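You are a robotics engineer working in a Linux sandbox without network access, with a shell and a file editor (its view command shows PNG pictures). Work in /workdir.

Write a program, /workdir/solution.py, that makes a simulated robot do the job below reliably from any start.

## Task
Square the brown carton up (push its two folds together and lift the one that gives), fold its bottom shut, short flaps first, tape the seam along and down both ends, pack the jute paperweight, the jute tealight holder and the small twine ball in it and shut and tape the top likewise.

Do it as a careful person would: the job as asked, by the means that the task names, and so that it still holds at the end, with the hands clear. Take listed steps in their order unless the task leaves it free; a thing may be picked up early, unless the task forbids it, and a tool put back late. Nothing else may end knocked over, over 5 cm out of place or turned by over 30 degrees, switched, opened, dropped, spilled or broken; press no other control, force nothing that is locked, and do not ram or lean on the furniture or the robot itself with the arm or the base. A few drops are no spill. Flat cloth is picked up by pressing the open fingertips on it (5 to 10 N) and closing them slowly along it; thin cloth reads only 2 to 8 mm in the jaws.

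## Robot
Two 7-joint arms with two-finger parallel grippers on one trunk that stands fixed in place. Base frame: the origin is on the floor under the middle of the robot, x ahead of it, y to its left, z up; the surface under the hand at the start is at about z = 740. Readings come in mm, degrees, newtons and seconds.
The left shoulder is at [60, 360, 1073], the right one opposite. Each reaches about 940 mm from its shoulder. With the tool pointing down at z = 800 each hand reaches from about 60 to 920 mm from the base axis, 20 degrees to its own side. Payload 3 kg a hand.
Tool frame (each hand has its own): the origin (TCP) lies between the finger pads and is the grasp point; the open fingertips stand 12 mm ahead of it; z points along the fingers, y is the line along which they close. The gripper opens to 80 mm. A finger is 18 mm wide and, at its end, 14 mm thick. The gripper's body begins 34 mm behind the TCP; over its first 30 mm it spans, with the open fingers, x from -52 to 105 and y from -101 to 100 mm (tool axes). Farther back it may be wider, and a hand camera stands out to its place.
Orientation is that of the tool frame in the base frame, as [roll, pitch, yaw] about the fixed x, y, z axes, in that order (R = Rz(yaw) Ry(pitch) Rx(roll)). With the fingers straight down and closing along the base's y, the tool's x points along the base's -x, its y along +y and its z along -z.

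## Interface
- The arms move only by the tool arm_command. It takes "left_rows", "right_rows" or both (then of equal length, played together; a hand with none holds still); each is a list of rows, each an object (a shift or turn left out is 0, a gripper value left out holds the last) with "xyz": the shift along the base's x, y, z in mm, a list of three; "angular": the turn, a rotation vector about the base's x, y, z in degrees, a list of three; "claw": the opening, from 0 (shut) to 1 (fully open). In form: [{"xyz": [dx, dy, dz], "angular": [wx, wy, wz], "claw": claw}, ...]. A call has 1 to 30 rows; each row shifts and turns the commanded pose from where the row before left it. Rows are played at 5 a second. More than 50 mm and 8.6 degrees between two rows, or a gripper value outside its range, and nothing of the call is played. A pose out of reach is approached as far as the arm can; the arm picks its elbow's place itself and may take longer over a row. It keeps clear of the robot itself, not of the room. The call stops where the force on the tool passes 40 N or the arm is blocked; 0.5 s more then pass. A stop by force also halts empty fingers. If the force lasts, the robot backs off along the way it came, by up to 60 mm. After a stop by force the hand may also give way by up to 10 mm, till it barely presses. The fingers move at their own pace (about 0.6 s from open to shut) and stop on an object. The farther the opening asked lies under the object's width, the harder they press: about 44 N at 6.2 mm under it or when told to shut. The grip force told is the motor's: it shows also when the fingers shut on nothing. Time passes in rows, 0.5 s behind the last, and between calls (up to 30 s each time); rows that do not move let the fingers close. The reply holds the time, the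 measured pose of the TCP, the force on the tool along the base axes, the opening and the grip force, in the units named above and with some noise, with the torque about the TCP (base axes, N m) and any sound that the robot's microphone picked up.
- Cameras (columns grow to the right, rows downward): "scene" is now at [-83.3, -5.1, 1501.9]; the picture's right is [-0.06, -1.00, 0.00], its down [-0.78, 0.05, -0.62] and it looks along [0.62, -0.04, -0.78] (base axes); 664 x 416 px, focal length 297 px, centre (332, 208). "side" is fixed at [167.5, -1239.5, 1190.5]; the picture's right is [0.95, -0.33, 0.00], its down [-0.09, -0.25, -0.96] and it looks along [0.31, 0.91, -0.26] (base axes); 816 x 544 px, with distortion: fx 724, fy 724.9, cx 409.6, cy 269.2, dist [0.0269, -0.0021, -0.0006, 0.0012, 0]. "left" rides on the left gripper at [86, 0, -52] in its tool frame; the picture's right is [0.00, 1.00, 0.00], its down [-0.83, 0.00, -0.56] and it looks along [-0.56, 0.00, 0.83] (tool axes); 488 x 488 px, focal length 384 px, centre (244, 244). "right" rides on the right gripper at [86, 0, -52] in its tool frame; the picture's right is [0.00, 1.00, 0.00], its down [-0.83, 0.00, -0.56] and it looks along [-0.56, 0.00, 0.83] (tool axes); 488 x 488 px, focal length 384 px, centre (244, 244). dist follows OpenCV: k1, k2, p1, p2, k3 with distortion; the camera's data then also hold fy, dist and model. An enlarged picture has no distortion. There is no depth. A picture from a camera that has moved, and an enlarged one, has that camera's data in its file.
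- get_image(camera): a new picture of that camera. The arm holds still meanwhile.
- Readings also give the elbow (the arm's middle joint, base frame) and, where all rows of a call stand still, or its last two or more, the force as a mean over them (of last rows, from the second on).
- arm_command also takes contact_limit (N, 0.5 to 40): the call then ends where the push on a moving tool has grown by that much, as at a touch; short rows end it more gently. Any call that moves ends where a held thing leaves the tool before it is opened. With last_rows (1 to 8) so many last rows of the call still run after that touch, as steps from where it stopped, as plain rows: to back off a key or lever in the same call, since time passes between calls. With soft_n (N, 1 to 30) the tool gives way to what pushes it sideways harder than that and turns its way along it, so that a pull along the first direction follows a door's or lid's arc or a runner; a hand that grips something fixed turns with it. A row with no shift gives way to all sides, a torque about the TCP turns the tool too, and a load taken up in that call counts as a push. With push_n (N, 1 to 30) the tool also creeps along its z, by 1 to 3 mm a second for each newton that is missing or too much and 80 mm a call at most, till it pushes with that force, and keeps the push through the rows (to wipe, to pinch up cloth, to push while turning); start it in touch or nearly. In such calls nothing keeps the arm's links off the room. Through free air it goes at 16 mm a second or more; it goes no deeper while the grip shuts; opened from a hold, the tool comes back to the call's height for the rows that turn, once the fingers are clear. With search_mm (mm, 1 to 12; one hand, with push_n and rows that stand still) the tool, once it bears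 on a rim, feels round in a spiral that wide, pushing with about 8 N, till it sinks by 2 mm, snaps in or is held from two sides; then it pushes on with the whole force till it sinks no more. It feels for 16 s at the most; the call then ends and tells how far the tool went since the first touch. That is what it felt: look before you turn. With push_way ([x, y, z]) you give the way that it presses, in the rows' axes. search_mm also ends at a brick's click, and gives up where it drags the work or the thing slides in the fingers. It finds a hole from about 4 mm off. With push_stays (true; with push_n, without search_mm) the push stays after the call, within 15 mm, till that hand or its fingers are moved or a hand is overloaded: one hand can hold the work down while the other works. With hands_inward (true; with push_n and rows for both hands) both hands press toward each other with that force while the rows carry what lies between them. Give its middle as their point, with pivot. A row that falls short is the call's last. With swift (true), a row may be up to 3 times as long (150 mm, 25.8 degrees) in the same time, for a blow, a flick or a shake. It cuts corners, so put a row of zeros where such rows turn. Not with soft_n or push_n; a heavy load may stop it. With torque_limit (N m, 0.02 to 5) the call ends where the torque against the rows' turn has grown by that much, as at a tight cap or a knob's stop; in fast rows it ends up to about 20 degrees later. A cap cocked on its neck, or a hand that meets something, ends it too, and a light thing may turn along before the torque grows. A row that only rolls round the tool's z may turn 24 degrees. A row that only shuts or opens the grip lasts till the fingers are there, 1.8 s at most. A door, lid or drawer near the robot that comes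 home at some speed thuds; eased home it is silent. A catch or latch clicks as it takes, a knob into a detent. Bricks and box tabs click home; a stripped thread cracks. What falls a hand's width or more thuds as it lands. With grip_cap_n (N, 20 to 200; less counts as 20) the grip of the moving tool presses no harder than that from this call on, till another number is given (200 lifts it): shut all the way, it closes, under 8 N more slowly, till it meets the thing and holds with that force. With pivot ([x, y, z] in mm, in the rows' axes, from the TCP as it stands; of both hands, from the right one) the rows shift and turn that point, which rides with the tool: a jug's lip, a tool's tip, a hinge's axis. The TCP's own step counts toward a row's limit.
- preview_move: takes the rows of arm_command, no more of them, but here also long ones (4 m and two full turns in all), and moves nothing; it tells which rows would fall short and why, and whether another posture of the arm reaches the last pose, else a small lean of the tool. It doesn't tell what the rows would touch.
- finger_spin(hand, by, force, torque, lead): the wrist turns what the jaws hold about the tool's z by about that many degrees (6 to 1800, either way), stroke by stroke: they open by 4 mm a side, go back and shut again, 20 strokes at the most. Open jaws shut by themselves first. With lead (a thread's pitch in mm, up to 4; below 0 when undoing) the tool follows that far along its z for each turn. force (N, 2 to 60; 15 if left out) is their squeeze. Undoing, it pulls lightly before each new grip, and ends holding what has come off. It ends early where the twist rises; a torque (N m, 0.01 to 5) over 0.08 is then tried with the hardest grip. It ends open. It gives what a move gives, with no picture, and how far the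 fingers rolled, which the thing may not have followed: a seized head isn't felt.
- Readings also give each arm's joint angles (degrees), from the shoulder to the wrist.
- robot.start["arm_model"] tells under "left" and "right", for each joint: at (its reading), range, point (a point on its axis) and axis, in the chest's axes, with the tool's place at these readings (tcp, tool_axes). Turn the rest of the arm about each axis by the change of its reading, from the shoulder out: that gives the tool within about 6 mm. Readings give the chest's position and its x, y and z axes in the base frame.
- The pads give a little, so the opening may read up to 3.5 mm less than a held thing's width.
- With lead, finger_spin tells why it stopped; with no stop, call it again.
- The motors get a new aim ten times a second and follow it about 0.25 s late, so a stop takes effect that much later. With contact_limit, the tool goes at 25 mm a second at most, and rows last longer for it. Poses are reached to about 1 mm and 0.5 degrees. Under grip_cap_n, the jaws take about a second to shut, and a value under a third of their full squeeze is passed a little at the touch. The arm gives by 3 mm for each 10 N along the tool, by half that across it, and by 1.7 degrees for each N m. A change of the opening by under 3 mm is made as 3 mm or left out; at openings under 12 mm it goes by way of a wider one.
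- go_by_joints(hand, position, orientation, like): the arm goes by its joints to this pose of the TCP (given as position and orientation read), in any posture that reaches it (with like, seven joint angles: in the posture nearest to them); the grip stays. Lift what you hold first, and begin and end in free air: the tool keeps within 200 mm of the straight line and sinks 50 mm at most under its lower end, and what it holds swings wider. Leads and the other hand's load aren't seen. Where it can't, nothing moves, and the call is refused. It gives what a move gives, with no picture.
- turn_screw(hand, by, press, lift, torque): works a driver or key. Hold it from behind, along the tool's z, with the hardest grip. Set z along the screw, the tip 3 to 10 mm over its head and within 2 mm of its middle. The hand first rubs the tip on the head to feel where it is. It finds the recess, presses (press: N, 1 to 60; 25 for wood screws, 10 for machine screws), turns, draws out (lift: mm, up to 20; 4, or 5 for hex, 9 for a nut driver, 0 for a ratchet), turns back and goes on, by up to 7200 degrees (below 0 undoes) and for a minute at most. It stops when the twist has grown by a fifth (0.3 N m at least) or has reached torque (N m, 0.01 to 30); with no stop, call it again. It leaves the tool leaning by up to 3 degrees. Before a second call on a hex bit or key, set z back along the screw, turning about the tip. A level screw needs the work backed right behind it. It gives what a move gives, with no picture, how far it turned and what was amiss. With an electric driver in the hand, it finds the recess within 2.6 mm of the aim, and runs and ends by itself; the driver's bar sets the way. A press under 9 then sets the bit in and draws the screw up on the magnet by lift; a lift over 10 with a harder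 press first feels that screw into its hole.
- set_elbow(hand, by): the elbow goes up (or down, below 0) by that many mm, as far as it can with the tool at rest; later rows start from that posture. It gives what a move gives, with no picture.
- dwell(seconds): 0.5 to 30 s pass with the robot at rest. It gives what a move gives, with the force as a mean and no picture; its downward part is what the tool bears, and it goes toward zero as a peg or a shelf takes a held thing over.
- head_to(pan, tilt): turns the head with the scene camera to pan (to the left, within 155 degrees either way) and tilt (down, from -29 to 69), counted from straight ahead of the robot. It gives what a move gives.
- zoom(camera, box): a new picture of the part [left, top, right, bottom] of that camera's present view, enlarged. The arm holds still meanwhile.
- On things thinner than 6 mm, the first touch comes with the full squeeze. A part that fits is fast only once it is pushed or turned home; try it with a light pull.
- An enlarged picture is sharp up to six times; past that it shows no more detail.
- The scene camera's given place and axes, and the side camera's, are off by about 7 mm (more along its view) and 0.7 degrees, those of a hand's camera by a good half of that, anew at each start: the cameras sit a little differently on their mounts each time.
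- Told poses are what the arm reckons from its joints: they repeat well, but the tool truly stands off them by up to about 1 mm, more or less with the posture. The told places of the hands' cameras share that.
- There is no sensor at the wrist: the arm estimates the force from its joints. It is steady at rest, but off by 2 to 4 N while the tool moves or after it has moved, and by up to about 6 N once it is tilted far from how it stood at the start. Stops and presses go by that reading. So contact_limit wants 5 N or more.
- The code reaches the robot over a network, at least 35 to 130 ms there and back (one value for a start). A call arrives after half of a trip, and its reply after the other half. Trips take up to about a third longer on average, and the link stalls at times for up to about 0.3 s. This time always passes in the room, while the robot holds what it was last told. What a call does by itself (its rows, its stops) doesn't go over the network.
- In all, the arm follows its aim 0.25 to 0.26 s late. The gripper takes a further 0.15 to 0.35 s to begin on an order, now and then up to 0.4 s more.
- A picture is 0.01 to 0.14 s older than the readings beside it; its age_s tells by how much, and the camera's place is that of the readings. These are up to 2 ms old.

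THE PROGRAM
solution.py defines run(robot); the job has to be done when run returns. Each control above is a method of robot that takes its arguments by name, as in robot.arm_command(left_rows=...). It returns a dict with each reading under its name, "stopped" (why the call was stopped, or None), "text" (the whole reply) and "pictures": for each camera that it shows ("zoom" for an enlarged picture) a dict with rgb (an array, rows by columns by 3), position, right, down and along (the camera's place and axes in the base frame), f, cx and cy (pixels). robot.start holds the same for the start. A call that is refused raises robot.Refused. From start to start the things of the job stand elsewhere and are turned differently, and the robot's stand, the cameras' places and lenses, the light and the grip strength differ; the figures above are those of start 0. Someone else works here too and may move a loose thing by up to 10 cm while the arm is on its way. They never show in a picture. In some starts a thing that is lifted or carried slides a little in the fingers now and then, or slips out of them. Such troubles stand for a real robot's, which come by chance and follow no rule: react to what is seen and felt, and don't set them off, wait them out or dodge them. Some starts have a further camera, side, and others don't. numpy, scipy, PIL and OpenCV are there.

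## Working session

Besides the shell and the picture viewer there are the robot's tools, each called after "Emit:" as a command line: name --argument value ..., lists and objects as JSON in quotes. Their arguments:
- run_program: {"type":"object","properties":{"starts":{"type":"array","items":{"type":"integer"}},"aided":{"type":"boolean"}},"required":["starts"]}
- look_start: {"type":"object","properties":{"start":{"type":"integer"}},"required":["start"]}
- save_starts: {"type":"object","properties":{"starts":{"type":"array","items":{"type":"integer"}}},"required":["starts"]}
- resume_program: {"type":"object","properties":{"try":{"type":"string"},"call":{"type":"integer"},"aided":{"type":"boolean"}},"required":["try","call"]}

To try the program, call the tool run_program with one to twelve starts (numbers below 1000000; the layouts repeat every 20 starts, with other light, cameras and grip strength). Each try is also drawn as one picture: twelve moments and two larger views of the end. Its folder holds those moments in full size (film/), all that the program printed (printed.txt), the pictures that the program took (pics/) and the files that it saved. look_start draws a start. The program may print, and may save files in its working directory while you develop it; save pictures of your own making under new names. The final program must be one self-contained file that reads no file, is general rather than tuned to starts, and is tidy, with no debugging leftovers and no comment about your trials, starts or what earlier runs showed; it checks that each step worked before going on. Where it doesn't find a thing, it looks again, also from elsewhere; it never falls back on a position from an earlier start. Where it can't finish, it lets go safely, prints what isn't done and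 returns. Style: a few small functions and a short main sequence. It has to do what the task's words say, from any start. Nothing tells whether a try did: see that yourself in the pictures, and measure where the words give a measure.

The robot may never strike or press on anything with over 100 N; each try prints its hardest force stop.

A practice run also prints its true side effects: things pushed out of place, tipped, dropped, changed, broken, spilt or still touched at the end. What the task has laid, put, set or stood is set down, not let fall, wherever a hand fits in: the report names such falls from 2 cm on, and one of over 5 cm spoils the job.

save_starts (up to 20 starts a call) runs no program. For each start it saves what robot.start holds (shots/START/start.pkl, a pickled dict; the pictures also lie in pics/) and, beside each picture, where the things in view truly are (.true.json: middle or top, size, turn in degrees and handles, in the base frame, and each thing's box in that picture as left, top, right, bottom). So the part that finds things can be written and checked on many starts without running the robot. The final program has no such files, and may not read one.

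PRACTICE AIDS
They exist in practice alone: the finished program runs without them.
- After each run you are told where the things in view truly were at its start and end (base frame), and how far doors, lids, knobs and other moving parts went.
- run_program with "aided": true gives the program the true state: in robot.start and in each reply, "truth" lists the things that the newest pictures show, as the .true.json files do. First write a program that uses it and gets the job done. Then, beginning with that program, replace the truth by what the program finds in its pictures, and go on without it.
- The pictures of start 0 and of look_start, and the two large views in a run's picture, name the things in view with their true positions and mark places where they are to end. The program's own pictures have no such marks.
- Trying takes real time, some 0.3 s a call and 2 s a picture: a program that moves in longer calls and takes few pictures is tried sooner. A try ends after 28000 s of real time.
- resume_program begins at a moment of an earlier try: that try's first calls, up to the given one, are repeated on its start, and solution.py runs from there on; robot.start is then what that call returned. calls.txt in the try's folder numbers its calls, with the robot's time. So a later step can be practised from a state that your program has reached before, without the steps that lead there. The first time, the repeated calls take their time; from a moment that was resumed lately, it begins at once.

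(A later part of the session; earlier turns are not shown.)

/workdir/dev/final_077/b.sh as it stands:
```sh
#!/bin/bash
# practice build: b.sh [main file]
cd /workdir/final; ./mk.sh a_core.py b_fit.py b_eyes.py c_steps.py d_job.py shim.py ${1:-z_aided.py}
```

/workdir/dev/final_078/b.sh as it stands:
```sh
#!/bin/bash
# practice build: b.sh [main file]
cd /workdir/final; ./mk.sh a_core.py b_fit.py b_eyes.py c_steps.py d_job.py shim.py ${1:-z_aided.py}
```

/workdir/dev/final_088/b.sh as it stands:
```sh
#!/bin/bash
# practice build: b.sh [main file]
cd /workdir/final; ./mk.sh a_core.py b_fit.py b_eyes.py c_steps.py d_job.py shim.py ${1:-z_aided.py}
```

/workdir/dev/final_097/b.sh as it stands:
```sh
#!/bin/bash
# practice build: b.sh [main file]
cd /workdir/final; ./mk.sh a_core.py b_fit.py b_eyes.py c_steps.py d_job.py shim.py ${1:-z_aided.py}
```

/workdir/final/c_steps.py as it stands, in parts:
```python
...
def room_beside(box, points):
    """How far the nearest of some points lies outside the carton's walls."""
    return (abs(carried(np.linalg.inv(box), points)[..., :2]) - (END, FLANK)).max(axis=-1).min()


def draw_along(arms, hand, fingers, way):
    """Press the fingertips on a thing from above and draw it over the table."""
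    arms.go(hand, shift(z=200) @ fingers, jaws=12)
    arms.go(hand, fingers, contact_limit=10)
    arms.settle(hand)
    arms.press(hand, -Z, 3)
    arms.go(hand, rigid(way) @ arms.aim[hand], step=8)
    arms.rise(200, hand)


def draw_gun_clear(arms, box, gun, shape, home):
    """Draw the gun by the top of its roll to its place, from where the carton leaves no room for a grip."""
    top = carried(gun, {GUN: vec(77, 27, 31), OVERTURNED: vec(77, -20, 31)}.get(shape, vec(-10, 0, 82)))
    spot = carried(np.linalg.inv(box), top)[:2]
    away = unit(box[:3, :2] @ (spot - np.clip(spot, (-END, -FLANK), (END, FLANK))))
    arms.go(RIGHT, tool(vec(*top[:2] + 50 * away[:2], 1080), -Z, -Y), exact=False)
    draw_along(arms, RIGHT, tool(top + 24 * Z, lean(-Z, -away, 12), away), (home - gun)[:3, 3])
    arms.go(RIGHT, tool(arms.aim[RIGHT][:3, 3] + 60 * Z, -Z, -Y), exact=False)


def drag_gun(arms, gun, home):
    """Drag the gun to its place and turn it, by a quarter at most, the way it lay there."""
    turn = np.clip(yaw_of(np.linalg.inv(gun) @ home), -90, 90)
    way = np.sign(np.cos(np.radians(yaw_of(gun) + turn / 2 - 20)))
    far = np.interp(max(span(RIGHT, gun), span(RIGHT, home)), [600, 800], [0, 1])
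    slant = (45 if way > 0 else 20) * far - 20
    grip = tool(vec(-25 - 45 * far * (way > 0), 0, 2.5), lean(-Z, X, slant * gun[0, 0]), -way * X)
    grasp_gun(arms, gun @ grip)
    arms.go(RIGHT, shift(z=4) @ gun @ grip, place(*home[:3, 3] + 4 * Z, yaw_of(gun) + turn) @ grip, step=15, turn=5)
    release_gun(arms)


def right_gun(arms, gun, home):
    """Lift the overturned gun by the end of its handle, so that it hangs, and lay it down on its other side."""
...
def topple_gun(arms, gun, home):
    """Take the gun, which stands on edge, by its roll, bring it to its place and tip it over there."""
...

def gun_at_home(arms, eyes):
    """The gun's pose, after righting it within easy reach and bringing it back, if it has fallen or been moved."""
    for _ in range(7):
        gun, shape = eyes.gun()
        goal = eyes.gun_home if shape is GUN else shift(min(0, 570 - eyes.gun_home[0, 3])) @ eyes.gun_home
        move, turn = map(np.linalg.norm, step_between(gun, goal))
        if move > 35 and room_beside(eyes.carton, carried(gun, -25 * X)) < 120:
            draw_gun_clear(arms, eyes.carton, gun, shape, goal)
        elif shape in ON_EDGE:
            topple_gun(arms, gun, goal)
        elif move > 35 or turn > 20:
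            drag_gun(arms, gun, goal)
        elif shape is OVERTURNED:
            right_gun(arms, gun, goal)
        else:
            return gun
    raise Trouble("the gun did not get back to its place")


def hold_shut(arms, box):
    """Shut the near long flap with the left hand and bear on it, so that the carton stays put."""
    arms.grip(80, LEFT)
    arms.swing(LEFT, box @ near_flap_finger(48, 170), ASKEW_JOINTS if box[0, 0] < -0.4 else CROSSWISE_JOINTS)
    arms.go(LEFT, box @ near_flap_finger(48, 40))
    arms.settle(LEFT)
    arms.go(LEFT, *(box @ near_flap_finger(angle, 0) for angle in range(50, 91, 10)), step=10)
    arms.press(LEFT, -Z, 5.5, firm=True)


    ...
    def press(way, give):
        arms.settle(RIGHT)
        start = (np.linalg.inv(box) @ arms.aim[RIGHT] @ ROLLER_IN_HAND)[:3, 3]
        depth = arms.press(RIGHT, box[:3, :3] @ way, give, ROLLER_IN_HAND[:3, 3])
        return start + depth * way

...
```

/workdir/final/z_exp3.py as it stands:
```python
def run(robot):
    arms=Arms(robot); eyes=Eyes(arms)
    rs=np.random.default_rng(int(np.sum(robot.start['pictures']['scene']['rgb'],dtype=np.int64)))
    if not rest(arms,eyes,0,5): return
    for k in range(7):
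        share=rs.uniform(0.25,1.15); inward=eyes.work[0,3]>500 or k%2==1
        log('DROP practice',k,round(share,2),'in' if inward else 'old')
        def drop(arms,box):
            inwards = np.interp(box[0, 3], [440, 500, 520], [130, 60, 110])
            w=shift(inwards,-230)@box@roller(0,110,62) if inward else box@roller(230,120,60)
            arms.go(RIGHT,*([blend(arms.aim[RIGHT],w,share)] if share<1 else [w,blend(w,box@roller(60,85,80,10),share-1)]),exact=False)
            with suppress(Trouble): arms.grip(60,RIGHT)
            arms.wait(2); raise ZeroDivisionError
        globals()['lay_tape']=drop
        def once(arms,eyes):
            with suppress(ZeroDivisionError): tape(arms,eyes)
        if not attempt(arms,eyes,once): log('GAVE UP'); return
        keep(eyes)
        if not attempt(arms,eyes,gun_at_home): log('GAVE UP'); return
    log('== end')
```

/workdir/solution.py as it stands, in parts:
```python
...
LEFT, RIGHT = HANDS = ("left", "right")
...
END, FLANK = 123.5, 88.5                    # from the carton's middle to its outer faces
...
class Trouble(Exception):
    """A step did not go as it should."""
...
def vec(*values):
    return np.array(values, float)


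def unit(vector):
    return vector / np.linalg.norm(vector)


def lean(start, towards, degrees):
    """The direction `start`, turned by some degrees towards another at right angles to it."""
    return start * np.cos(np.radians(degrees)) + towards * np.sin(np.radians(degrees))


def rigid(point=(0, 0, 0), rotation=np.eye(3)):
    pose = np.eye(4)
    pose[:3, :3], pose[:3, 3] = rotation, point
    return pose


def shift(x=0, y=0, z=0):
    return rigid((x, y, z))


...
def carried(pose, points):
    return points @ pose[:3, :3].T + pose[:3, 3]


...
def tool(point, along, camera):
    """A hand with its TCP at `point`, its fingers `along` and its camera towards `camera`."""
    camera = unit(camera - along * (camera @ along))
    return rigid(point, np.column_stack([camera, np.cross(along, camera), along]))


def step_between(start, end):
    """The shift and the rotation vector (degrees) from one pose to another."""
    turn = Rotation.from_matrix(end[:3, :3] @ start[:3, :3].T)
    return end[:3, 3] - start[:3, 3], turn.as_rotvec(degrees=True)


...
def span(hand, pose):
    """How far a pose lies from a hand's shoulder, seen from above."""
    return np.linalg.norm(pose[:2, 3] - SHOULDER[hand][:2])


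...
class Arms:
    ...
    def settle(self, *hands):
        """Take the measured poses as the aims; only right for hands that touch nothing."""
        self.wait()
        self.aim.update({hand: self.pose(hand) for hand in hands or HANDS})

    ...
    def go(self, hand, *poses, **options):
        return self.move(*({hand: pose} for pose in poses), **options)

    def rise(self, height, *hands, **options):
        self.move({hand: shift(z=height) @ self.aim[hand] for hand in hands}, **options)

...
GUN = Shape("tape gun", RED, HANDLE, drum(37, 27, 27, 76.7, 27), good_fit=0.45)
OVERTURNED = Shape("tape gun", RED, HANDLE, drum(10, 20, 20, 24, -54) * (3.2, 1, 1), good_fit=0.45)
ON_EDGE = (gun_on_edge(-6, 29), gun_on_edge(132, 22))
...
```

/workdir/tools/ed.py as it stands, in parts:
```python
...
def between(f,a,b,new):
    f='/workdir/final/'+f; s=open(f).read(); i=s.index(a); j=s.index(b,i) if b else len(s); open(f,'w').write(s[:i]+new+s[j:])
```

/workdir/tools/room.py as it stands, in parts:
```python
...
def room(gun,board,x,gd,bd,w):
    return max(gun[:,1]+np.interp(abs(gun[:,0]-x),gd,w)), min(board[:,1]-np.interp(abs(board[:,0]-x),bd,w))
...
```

```bash
cd /workdir && grep -h -B3 -A1 "STOP" runs/106_*/log.txt | grep -E "draw_along|pressed" | cut -c1-190 | head -50
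```

```text
344 draw_along:848 arm R[423 -465 820] F[1 1 0] w11.4 | bbf=52 Fbf=53 lbf=88 rbf=88 C[304 -164 876] y-91 t90
345 draw_along:848 arm R[423 -464 818] F[0 1 1] w11.4 | bbf=52 Fbf=53 lbf=88 rbf=88 C[304 -164 876] y-91 t90
346 draw_along:848 arm R[423 -464 815] F[-1 0 1] w11.4 | bbf=52 Fbf=53 lbf=88 rbf=88 C[304 -164 876] y-91 t90
347 draw_along:848 arm R[423 -464 812] F[-2 1 0] w11.4 | bbf=52 Fbf=53 lbf=88 rbf=88 C[304 -164 876] y-91 t90 STOP stopped in row 3 (right hand): the force on the tool passed its limit at 40
   pressed 6.3 g 1.2 T [-33 -42 -11]
347 draw_along:848 arm R[402 -356 819] F[1 0 -1] w11.7 | bbf=52 Fbf=53 lbf=88 rbf=88 C[302 -147 876] y-92 t90
348 draw_along:848 arm R[402 -356 816] F[1 0 -1] w11.7 | bbf=52 Fbf=53 lbf=88 rbf=88 C[302 -147 876] y-92 t90
349 draw_along:848 arm R[402 -356 812] F[1 1 0] w11.7 | bbf=52 Fbf=53 lbf=88 rbf=88 C[302 -147 876] y-92 t90
350 draw_along:848 arm R[402 -356 812] F[2 1 0] w12.1 | bbf=52 Fbf=53 lbf=88 rbf=88 C[302 -147 876] y-92 t90 STOP stopped in row 2 (right hand): the force on the tool passed its limit at 40 
377 draw_along:848 arm R[401 -356 812] F[1 0 -2] w11.7 | bbf=52 Fbf=53 lbf=88 rbf=88 C[302 -147 876] y-92 t90
378 draw_along:848 arm R[401 -357 812] F[0 0 10] w11.7 | bbf=52 Fbf=53 lbf=88 rbf=88 C[302 -147 876] y-92 t90
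   pressed 17.2 g 0.7 T [-2 35 11]
379 draw_along:849 arm R[401 -358 812] F[1 0 -1] w11.7 | bbf=52 Fbf=53 lbf=88 rbf=88 C[302 -147 876] y-92 t90 STOP stopped in row 2 (right hand): the force on the tool passed its limit at 40
   pressed 6.4 g 0.6 T [-23 -52  16]
668 draw_along:849 arm R[539 -564 812] F[0 2 4] w12.1 | bbf=51 rw=92 C[309 -162 876] y-91 t90
669 draw_along:849 arm R[539 -609 812] F[-1 0 1] w11.9 | rw=92 C[309 -162 876] y-91 t90 STOP stopped in row 8 (right hand): the force on the tool passed its limit at 40 N (the reading
1068 draw_along:849 arm R[510 -554 812] F[0 2 8] w11.5 | bbf=51 Fbf=53 rbf=88 C[318 -158 876] y-89 t90
1069 draw_along:849 arm R[522 -610 812] F[-2 -1 2] w11.9 | rbf=88 C[318 -158 876] y-89 t90 STOP stopped in row 9 (right hand): the force on the tool passed its limit at 40 N (the reading
   pressed 9.0 g 0.1 T [ 18 -65   8]
   pressed 5.9 g 1.9 T [-52 -21  11]
326 draw_along:848 arm R[332 -444 812] F[-4 0 21] w12.3 | bbf=50 Fbf=53 lbf=88 rbf=88 C[299 -268 876] y-90 t90
   pressed 17.4 g 0.0 T [  1 -46  15]
327 draw_along:849 arm R[394 -497 812] F[2 -1 2] w12.6 | bbf=50 Fbf=53 lbf=88 rbf=88 C[299 -268 876] y-90 t90 STOP stopped in row 12 (right hand): the force on the tool passed its limit at 5
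361 draw_along:848 arm R[389 -494 812] F[0 -1 3] w12.3 | bbf=50 Fbf=53 lbf=88 rbf=88 C[299 -268 876] y-90 t90
362 draw_along:848 arm R[389 -494 812] F[-1 1 10] w12.6 | bbf=50 Fbf=53 lbf=88 rbf=88 C[299 -268 876] y-90 t90
   pressed 16.4 g 0.3 T [15  5 15]
363 draw_along:849 arm R[390 -494 812] F[0 1 0] w12.3 | bbf=50 Fbf=53 lbf=88 rbf=88 C[299 -268 876] y-90 t90 STOP stopped in row 2 (right hand): the force on the tool passed its limit at 40 
   pressed 6.1 g 0.3 T [ 10 -57  26]
530 draw_along:848 arm R[487 -438 812] F[0 -2 8] w11.5 | bbf=51 Fbf=53 lbf=88 rbf=88 C[302 -264 876] y-90 t90
   pressed 18.1 g 0.2 T [ 17 -16   4]
531 draw_along:849 arm R[542 -556 812] F[-2 0 3] w11.5 | bbf=51 Fbf=53 lbf=88 rbf=88 C[302 -264 876] y-90 t90 STOP stopped in row 18 (right hand): the force on the tool passed its limit at 4
   pressed 5.9 g 0.3 T [ -3 -44  18]
412 draw_along:848 arm R[485 -330 812] F[0 0 8] w12.6 | bbf=52 Fbf=53 rw=92 C[304 -165 876] y-90 t90
   pressed 17.4 g 0.7 T [-22 -34  -1]
413 draw_along:849 arm R[503 -415 812] F[-1 1 0] w12.3 | bbf=52 Fbf=53 rw=92 C[304 -165 876] y-90 t90 STOP stopped in row 13 (right hand): the force on the tool passed its limit at 40 N (the
   pressed 5.5 g 1.7 T [-26 -11   4]
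   pressed 6.2 g 1.6 T [-26 -16 -15]
   pressed 9.0 g 0.1 T [-17   3  -2]
```

```bash
cd /workdir && cat tools/ed.py tools/res.sh; ls runs/106_start162/eyes_* runs/106_start172/eyes_* runs/105_start221 | tr '\n' ' '; head -3 runs/106_start162/calls.txt
```

```text
def sub(f,a,b,n=1):
    f='/workdir/final/'+f; s=open(f).read(); assert s.count(a)>=1,(f,a); open(f,'w').write(s.replace(a,b) if n==0 else s.replace(a,b,n))
def between(f,a,b,new):
    f='/workdir/final/'+f; s=open(f).read(); i=s.index(a); j=s.index(b,i) if b else len(s); open(f,'w').write(s[:i]+new+s[j:])
#!/bin/bash
# res.sh RUN CALL [body file]: builds a main that resumes with eyes_CALL.pkl; body defaults to rest(arms,eyes,$STEP,$END)
cd /workdir; python3 - "$@" <<'P'
import sys,os
run,call,body=sys.argv[1:4]
b=open(f'runs/{run}/eyes_{call}.pkl','rb').read()
body=open(body).read() if os.path.exists(body) else '    '+body+'\n'
open('final/z_res.py','w').write(f'\n\ndef run(robot):\n    arms,eyes=resumed(robot,{b!r})\n'+body)
P
final/b.sh z_res.py
runs/106_start162/eyes_1.pkl runs/106_start162/eyes_114.pkl runs/106_start162/eyes_158.pkl runs/106_start162/eyes_173.pkl runs/106_start162/eyes_215.pkl runs/106_start162/eyes_265.pkl runs/106_start162/eyes_335.pkl runs/106_start162/eyes_498.pkl runs/106_start162/eyes_52.pkl runs/106_start162/eyes_569.pkl runs/106_start172/eyes_1.pkl runs/106_start172/eyes_116.pkl runs/106_start172/eyes_161.pkl runs/106_start172/eyes_176.pkl runs/106_start172/eyes_218.pkl runs/106_start172/eyes_268.pkl runs/106_start172/eyes_471.pkl runs/106_start172/eyes_52.pkl runs/106_start172/eyes_616.pkl  runs/105_start221: calls.txt film film.png pics printed.txt solution.py 1 1.1 s dwell
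2 2.1 s arm_command
3 3.1 s arm_command
```

```bash
cd /workdir && python3 - <<'P'
exec(open('tools/ed.py').read())
between('c_steps.py','def draw_along','def drag_gun','''def draw_along(arms, hand, fingers, way):
    """Press the fingertips on a thing from above and draw it over the table; a jolt ends this early."""
    arms.go(hand, shift(z=200) @ fingers, jaws=12)
    arms.go(hand, fingers, contact_limit=10)
    arms.settle(hand)
    with suppress(Trouble):
        arms.press(hand, -Z, 3)
        arms.go(hand, rigid(way) @ arms.aim[hand], step=8)
    arms.rise(200, hand)


def draw_gun_clear(arms, box, gun, shape, home):
    """Draw the gun by the top of its roll to its place, or as far past it as a grip needs room."""
    top = carried(gun, {GUN: vec(77, 27, 31), OVERTURNED: vec(77, -20, 31)}.get(shape, vec(-10, 0, 82)))
    spot = carried(np.linalg.inv(box), top)[:2]
    away, way = unit(box[:3, :2] @ (spot - np.clip(spot, (-END, -FLANK), (END, FLANK)))), (home - gun)[:3, 3]
    way += away * max(0, 155 - room_beside(box, carried(gun, -25 * X) + way))
    arms.go(RIGHT, tool(vec(*top[:2] + 50 * away[:2], 1080), -Z, -Y), exact=False)
    draw_along(arms, RIGHT, tool(top + 24 * Z, lean(-Z, -away, 12), away), way)
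    arms.go(RIGHT, tool(arms.aim[RIGHT][:3, 3] + 60 * Z, -Z, -Y), exact=False)


''')
between('c_steps.py','def gun_at_home','def hold_shut','''def gun_at_home(arms, eyes):
    """Right the gun within easy reach and bring it back, if it has fallen or been moved."""
    for _ in range(7):
        gun, shape = eyes.gun()
        goal = eyes.gun_home if shape is GUN else shift(min(0, 570 - eyes.gun_home[0, 3])) @ eyes.gun_home
        move, turn = map(np.linalg.norm, step_between(gun, goal))
        astray = move > 35 or turn > 20
        if astray and (room_beside(eyes.carton, carried(gun, -25 * X)) < 120 or span(RIGHT, gun) < 220):
            draw_gun_clear(arms, eyes.carton, gun, shape, goal)
        elif shape in ON_EDGE:
            topple_gun(arms, gun, goal)
        elif astray:
            drag_gun(arms, gun, goal)
        elif shape is OVERTURNED:
            right_gun(arms, gun, goal)
        else:
            return gun
    raise Trouble("the gun did not get back to its place")


''')
P
tools/res.sh 106_start162 569 "log(attempt(arms,eyes,gun_at_home))"; tail -4 solution.py | cut -c1-100
```

```text
def run(robot):
    arms,eyes=resumed(robot,b'\x80\x04\x95~\x05\x00\x00\x00\x00\x00\x00}\x94(\x8c\x07offsets\x94}\x9
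    log(attempt(arms,eyes,gun_at_home))
```

Emit:
resume_program --try "106_start162" --call 569 --aided true

```text
start 162: the program ran to its end; ended at 1086 s after 42 calls; force stops 0; side effects: none; picture: runs/107_start162/film.png
truly, at the start (base frame, mm): jute paperweight middle [472.0, 290.0, 765.0], turned -45.0 degrees; brown carton inside top [366.0, -34.0, 828.0], turned -104.0 degrees; jute tealight holder middle [401.0, 219.0, 769.0], turned -45.0 degrees; small twine ball middle [542.0, 361.0, 770.0], turned -45.0 degrees; carton leaflet middle [683.0, -96.0, 873.0], turned -89.0 degrees; project board middle [472.0, 290.0, 744.0], turned -45.0 degrees; brown carton front top flap middle [500.0, -68.0, 742.0], turned to 0.0 degrees (shut 90.0, open 0.0); brown carton left top flap middle [505.0, -33.0, 749.0], turned to 0.0 degrees (shut 90.0, open 0.0); brown carton back top flap middle [459.0, -233.0, 752.0], turned to 0.0 degrees (shut 90.0, open 0.0); brown carton right top flap middle [447.0, -266.0, 745.0], turned to -0.0 degrees (shut 90.0, open 0.0); red tape gun middle [478.0, -407.0, 769.0], turned -7.0 degrees; brown carton left wall middle [418.0, -11.0, 749.0], turned to 2.0 degrees (shut 90.0, open 0.0); brown carton back wall middle [368.0, -210.0, 752.0], turned to 178.0 degrees (shut 90.0, open 0.0); brown carton right wall middle [359.0, -244.0, 745.0], turned to 2.0 degrees (shut 90.0, open 0.0)
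truly, at the end (base frame, mm): brown carton middle [306.0, -147.0, 876.0], turned -92.0 degrees; jute paperweight middle [472.0, 290.0, 765.0], turned -45.0 degrees; brown carton inside top [393.0, -151.0, 921.0], turned -92.0 degrees; jute tealight holder middle [401.0, 219.0, 769.0], turned -45.0 degrees; small twine ball middle [542.0, 361.0, 770.0], turned -45.0 degrees; brown carton right bottom flap middle [390.0, -231.0, 925.0], turned to 88.1 degrees (shut 90.0, open 0.0); brown carton right wall middle [388.0, -274.0, 876.0], turned to 89.0 degrees (shut 90.0, open 0.0); brown carton back bottom flap middle [446.0, -155.0, 954.0], turned to 51.9 degrees (shut 90.0, open 0.0); brown carton front bottom flap middle [341.0, -148.0, 953.0], turned to 53.1 degrees (shut 90.0, open 0.0); red tape gun middle [478.0, -408.0, 769.0], turned -7.0 degrees; brown carton right top flap middle [388.0, -274.0, 787.0], turned to -0.0 degrees (shut 90.0, open 0.0); brown carton back wall middle [480.0, -157.0, 876.0], turned to 91.0 degrees (shut 90.0, open 0.0); brown carton left bottom flap middle [396.0, -73.0, 925.0], turned to 88.2 degrees (shut 90.0, open 0.0); brown carton back top flap middle [479.0, -157.0, 783.0], turned to 1.1 degrees (shut 90.0, open 0.0); brown carton front top flap middle [307.0, -147.0, 783.0], turned to 0.6 degrees (shut 90.0, open 0.0); brown carton left wall middle [398.0, -30.0, 876.0], turned to 89.0 degrees (shut 90.0, open 0.0)
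truly, parts that move: brown carton front top flap turns from 90 (shut) to 0 (open) degrees: 0 at the start, 0 to 1.7 on the way, 0.6 at the end; brown carton left top flap turns from 90 (shut) to 0 (open) degrees: 0 at the start, 0 to 0 on the way, 0 at the end; brown carton back top flap turns from 90 (shut) to 0 (open) degrees: 0 at the start, 0 to 1.2 on the way, 1.1 at the end; brown carton right top flap turns from 90 (shut) to 0 (open) degrees: -0 at the start, -0 to -0 on the way, -0 at the end; brown carton left wall turns from 90 (shut) to 0 (open) degrees: 2 at the start, 2 to 128.2 on the way, 89 at the end; brown carton back wall turns from 90 (shut) to 0 (open) degrees: 178 at the start, 51.8 to 178 on the way, 91 at the end; brown carton right wall turns from 90 (shut) to 0 (open) degrees: 2 at the start, 2 to 128.2 on the way, 89 at the end; brown carton left bottom flap turns from 90 (shut) to 0 (open) degrees: 0 at the start, -3.1 to 123.8 on the way, 88.2 at the end
```

```bash
cd /workdir && grep -E "fit tape gun 0\.[5-9]|TROUBLE|STOP|True|False" runs/107_start162/log.txt | cut -c1-120; tools/res.sh 106_start172 616 "log(attempt(arms,eyes,gun_at_home))"
```

```text
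   fit tape gun 0.85 [ 420. -380.  770.  -34.    0.] err 
   fit tape gun 0.62 [ 422. -381.  770.  -34.    0.] err 
   fit tape gun 0.84 [ 420. -380.  766.  -34.    0.] err [ 1.1 -0.1 -5.  -0.1  0. ]
   fit tape gun 0.85 [ 437. -439.  770.  -34.    0.] err 
   fit tape gun 0.61 [ 440. -441.  770.  -34.    0.] err 
   fit tape gun 0.83 [ 438. -439.  766.  -34.    0.] err [-0.4 -0.  -4.5 -0.3  0. ]
   fit tape gun 0.87 [ 434. -419.  770.   -7.    0.] err 
   fit tape gun 0.60 [ 338. -408.  770.  173.    0.] err 
   fit tape gun 0.85 [ 435. -419.  767.   -7.    0.] err [-0.   0.6 -3.9  0.3  0. ]
True
```

Emit:
resume_program --try "106_start172" --call 616 --aided true

```text
start 172: the program ran to its end; ended at 1237 s after 72 calls; force stops 2, the hardest at 40 N; side effects: none; picture: runs/108_start172/film.png
truly, at the start (base frame, mm): brown carton middle [420.0, -140.0, 742.0], turned -90.0 degrees; jute paperweight middle [551.0, 145.0, 765.0], turned -92.0 degrees; brown carton inside top [375.0, -140.0, 828.0], turned -90.0 degrees; jute tealight holder middle [451.0, 148.0, 769.0], turned -92.0 degrees; small twine ball middle [651.0, 142.0, 770.0], turned -92.0 degrees; project board middle [551.0, 145.0, 744.0], turned -92.0 degrees; brown carton back top flap middle [514.0, -310.0, 752.0], turned to 0.0 degrees (shut 90.0, open 0.0); brown carton back wall middle [420.0, -310.0, 752.0], turned to 178.0 degrees (shut 90.0, open 0.0); carton leaflet middle [715.0, -195.0, 873.0], turned -90.0 degrees; brown carton left top flap middle [510.0, -105.0, 749.0], turned to 0.0 degrees (shut 90.0, open 0.0); brown carton front top flap middle [514.0, -140.0, 742.0], turned to 0.0 degrees (shut 90.0, open 0.0); brown carton left wall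 middle [420.0, -105.0, 749.0], turned to 2.0 degrees (shut 90.0, open 0.0); brown carton back bottom flap middle [326.0, -310.0, 752.0], turned to 0.0 degrees (shut 90.0, open 0.0); brown carton front bottom flap middle [326.0, -140.0, 742.0], turned to 0.0 degrees (shut 90.0, open 0.0); brown carton left bottom flap middle [330.0, -105.0, 749.0], turned to 0.0 degrees (shut 90.0, open 0.0); red tape gun middle [450.0, -529.0, 769.0], turned 0.0 degrees
truly, at the end (base frame, mm): brown carton middle [436.0, -51.0, 746.0], turned -85.0 degrees; jute paperweight middle [551.0, 146.0, 765.0], turned -92.0 degrees; brown carton inside top [392.0, -58.0, 833.0], turned -85.0 degrees; jute tealight holder middle [451.0, 149.0, 769.0], turned -92.0 degrees; small twine ball middle [651.0, 143.0, 770.0], turned -92.0 degrees; red tape gun middle [448.0, -531.0, 769.0], turned 0.0 degrees; brown carton right bottom flap middle [363.0, -242.0, 800.0], turned to -0.8 degrees (shut 90.0, open 0.0); brown carton back bottom flap middle [354.0, -183.0, 865.0], turned to 1.3 degrees (shut 90.0, open 0.0); brown carton back wall middle [447.0, -174.0, 866.0], turned to 134.7 degrees (shut 90.0, open 0.0); lining kit tray middle [560.0, 708.0, 758.0], turned -90.0 degrees; brown carton back top flap middle [541.0, -166.0, 866.0], turned to 1.0 degrees (shut 90.0, open 0.0)
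truly, parts that move: brown carton back top flap turns from 90 (shut) to 0 (open) degrees: 0 at the start, 0 to 1 on the way, 1 at the end; brown carton back wall turns from 90 (shut) to 0 (open) degrees: 178 at the start, 51.1 to 178 on the way, 134.7 at the end; brown carton left top flap turns from 90 (shut) to 0 (open) degrees: 0 at the start, 0 to 0.1 on the way, 0.1 at the end; brown carton front top flap turns from 90 (shut) to 0 (open) degrees: 0 at the start, 0 to 1.4 on the way, 1.4 at the end; brown carton left wall turns from 90 (shut) to 0 (open) degrees: 2 at the start, 2 to 128.9 on the way, 45.3 at the end; brown carton back bottom flap turns from 90 (shut) to 0 (open) degrees: 0 at the start, 0 to 1.6 on the way, 1.3 at the end; brown carton front bottom flap turns from 90 (shut) to 0 (open) degrees: 0 at the start, 0 to 1 on the way, 1 at the end; brown carton left bottom flap turns from 90 (shut) to 0 (open) degrees: 0 at the start, -1.1 to 0 on the way, -1.1 at the end
```

```bash
cd /workdir && sed -i 's/inward=eyes.work\[0,3\]>500 or k%2==1/inward=False/; s/for k in range(7)/for k in range(5)/' final/z_exp3.py && final/b.sh z_exp3.py && tail -22 solution.py | head -8
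```

```text
def run(robot):
    arms=Arms(robot); eyes=Eyes(arms)
    rs=np.random.default_rng(int(np.sum(robot.start['pictures']['scene']['rgb'],dtype=np.int64)))
    if not rest(arms,eyes,0,5): return
    for k in range(5):
        share=rs.uniform(0.25,1.15); inward=False
```

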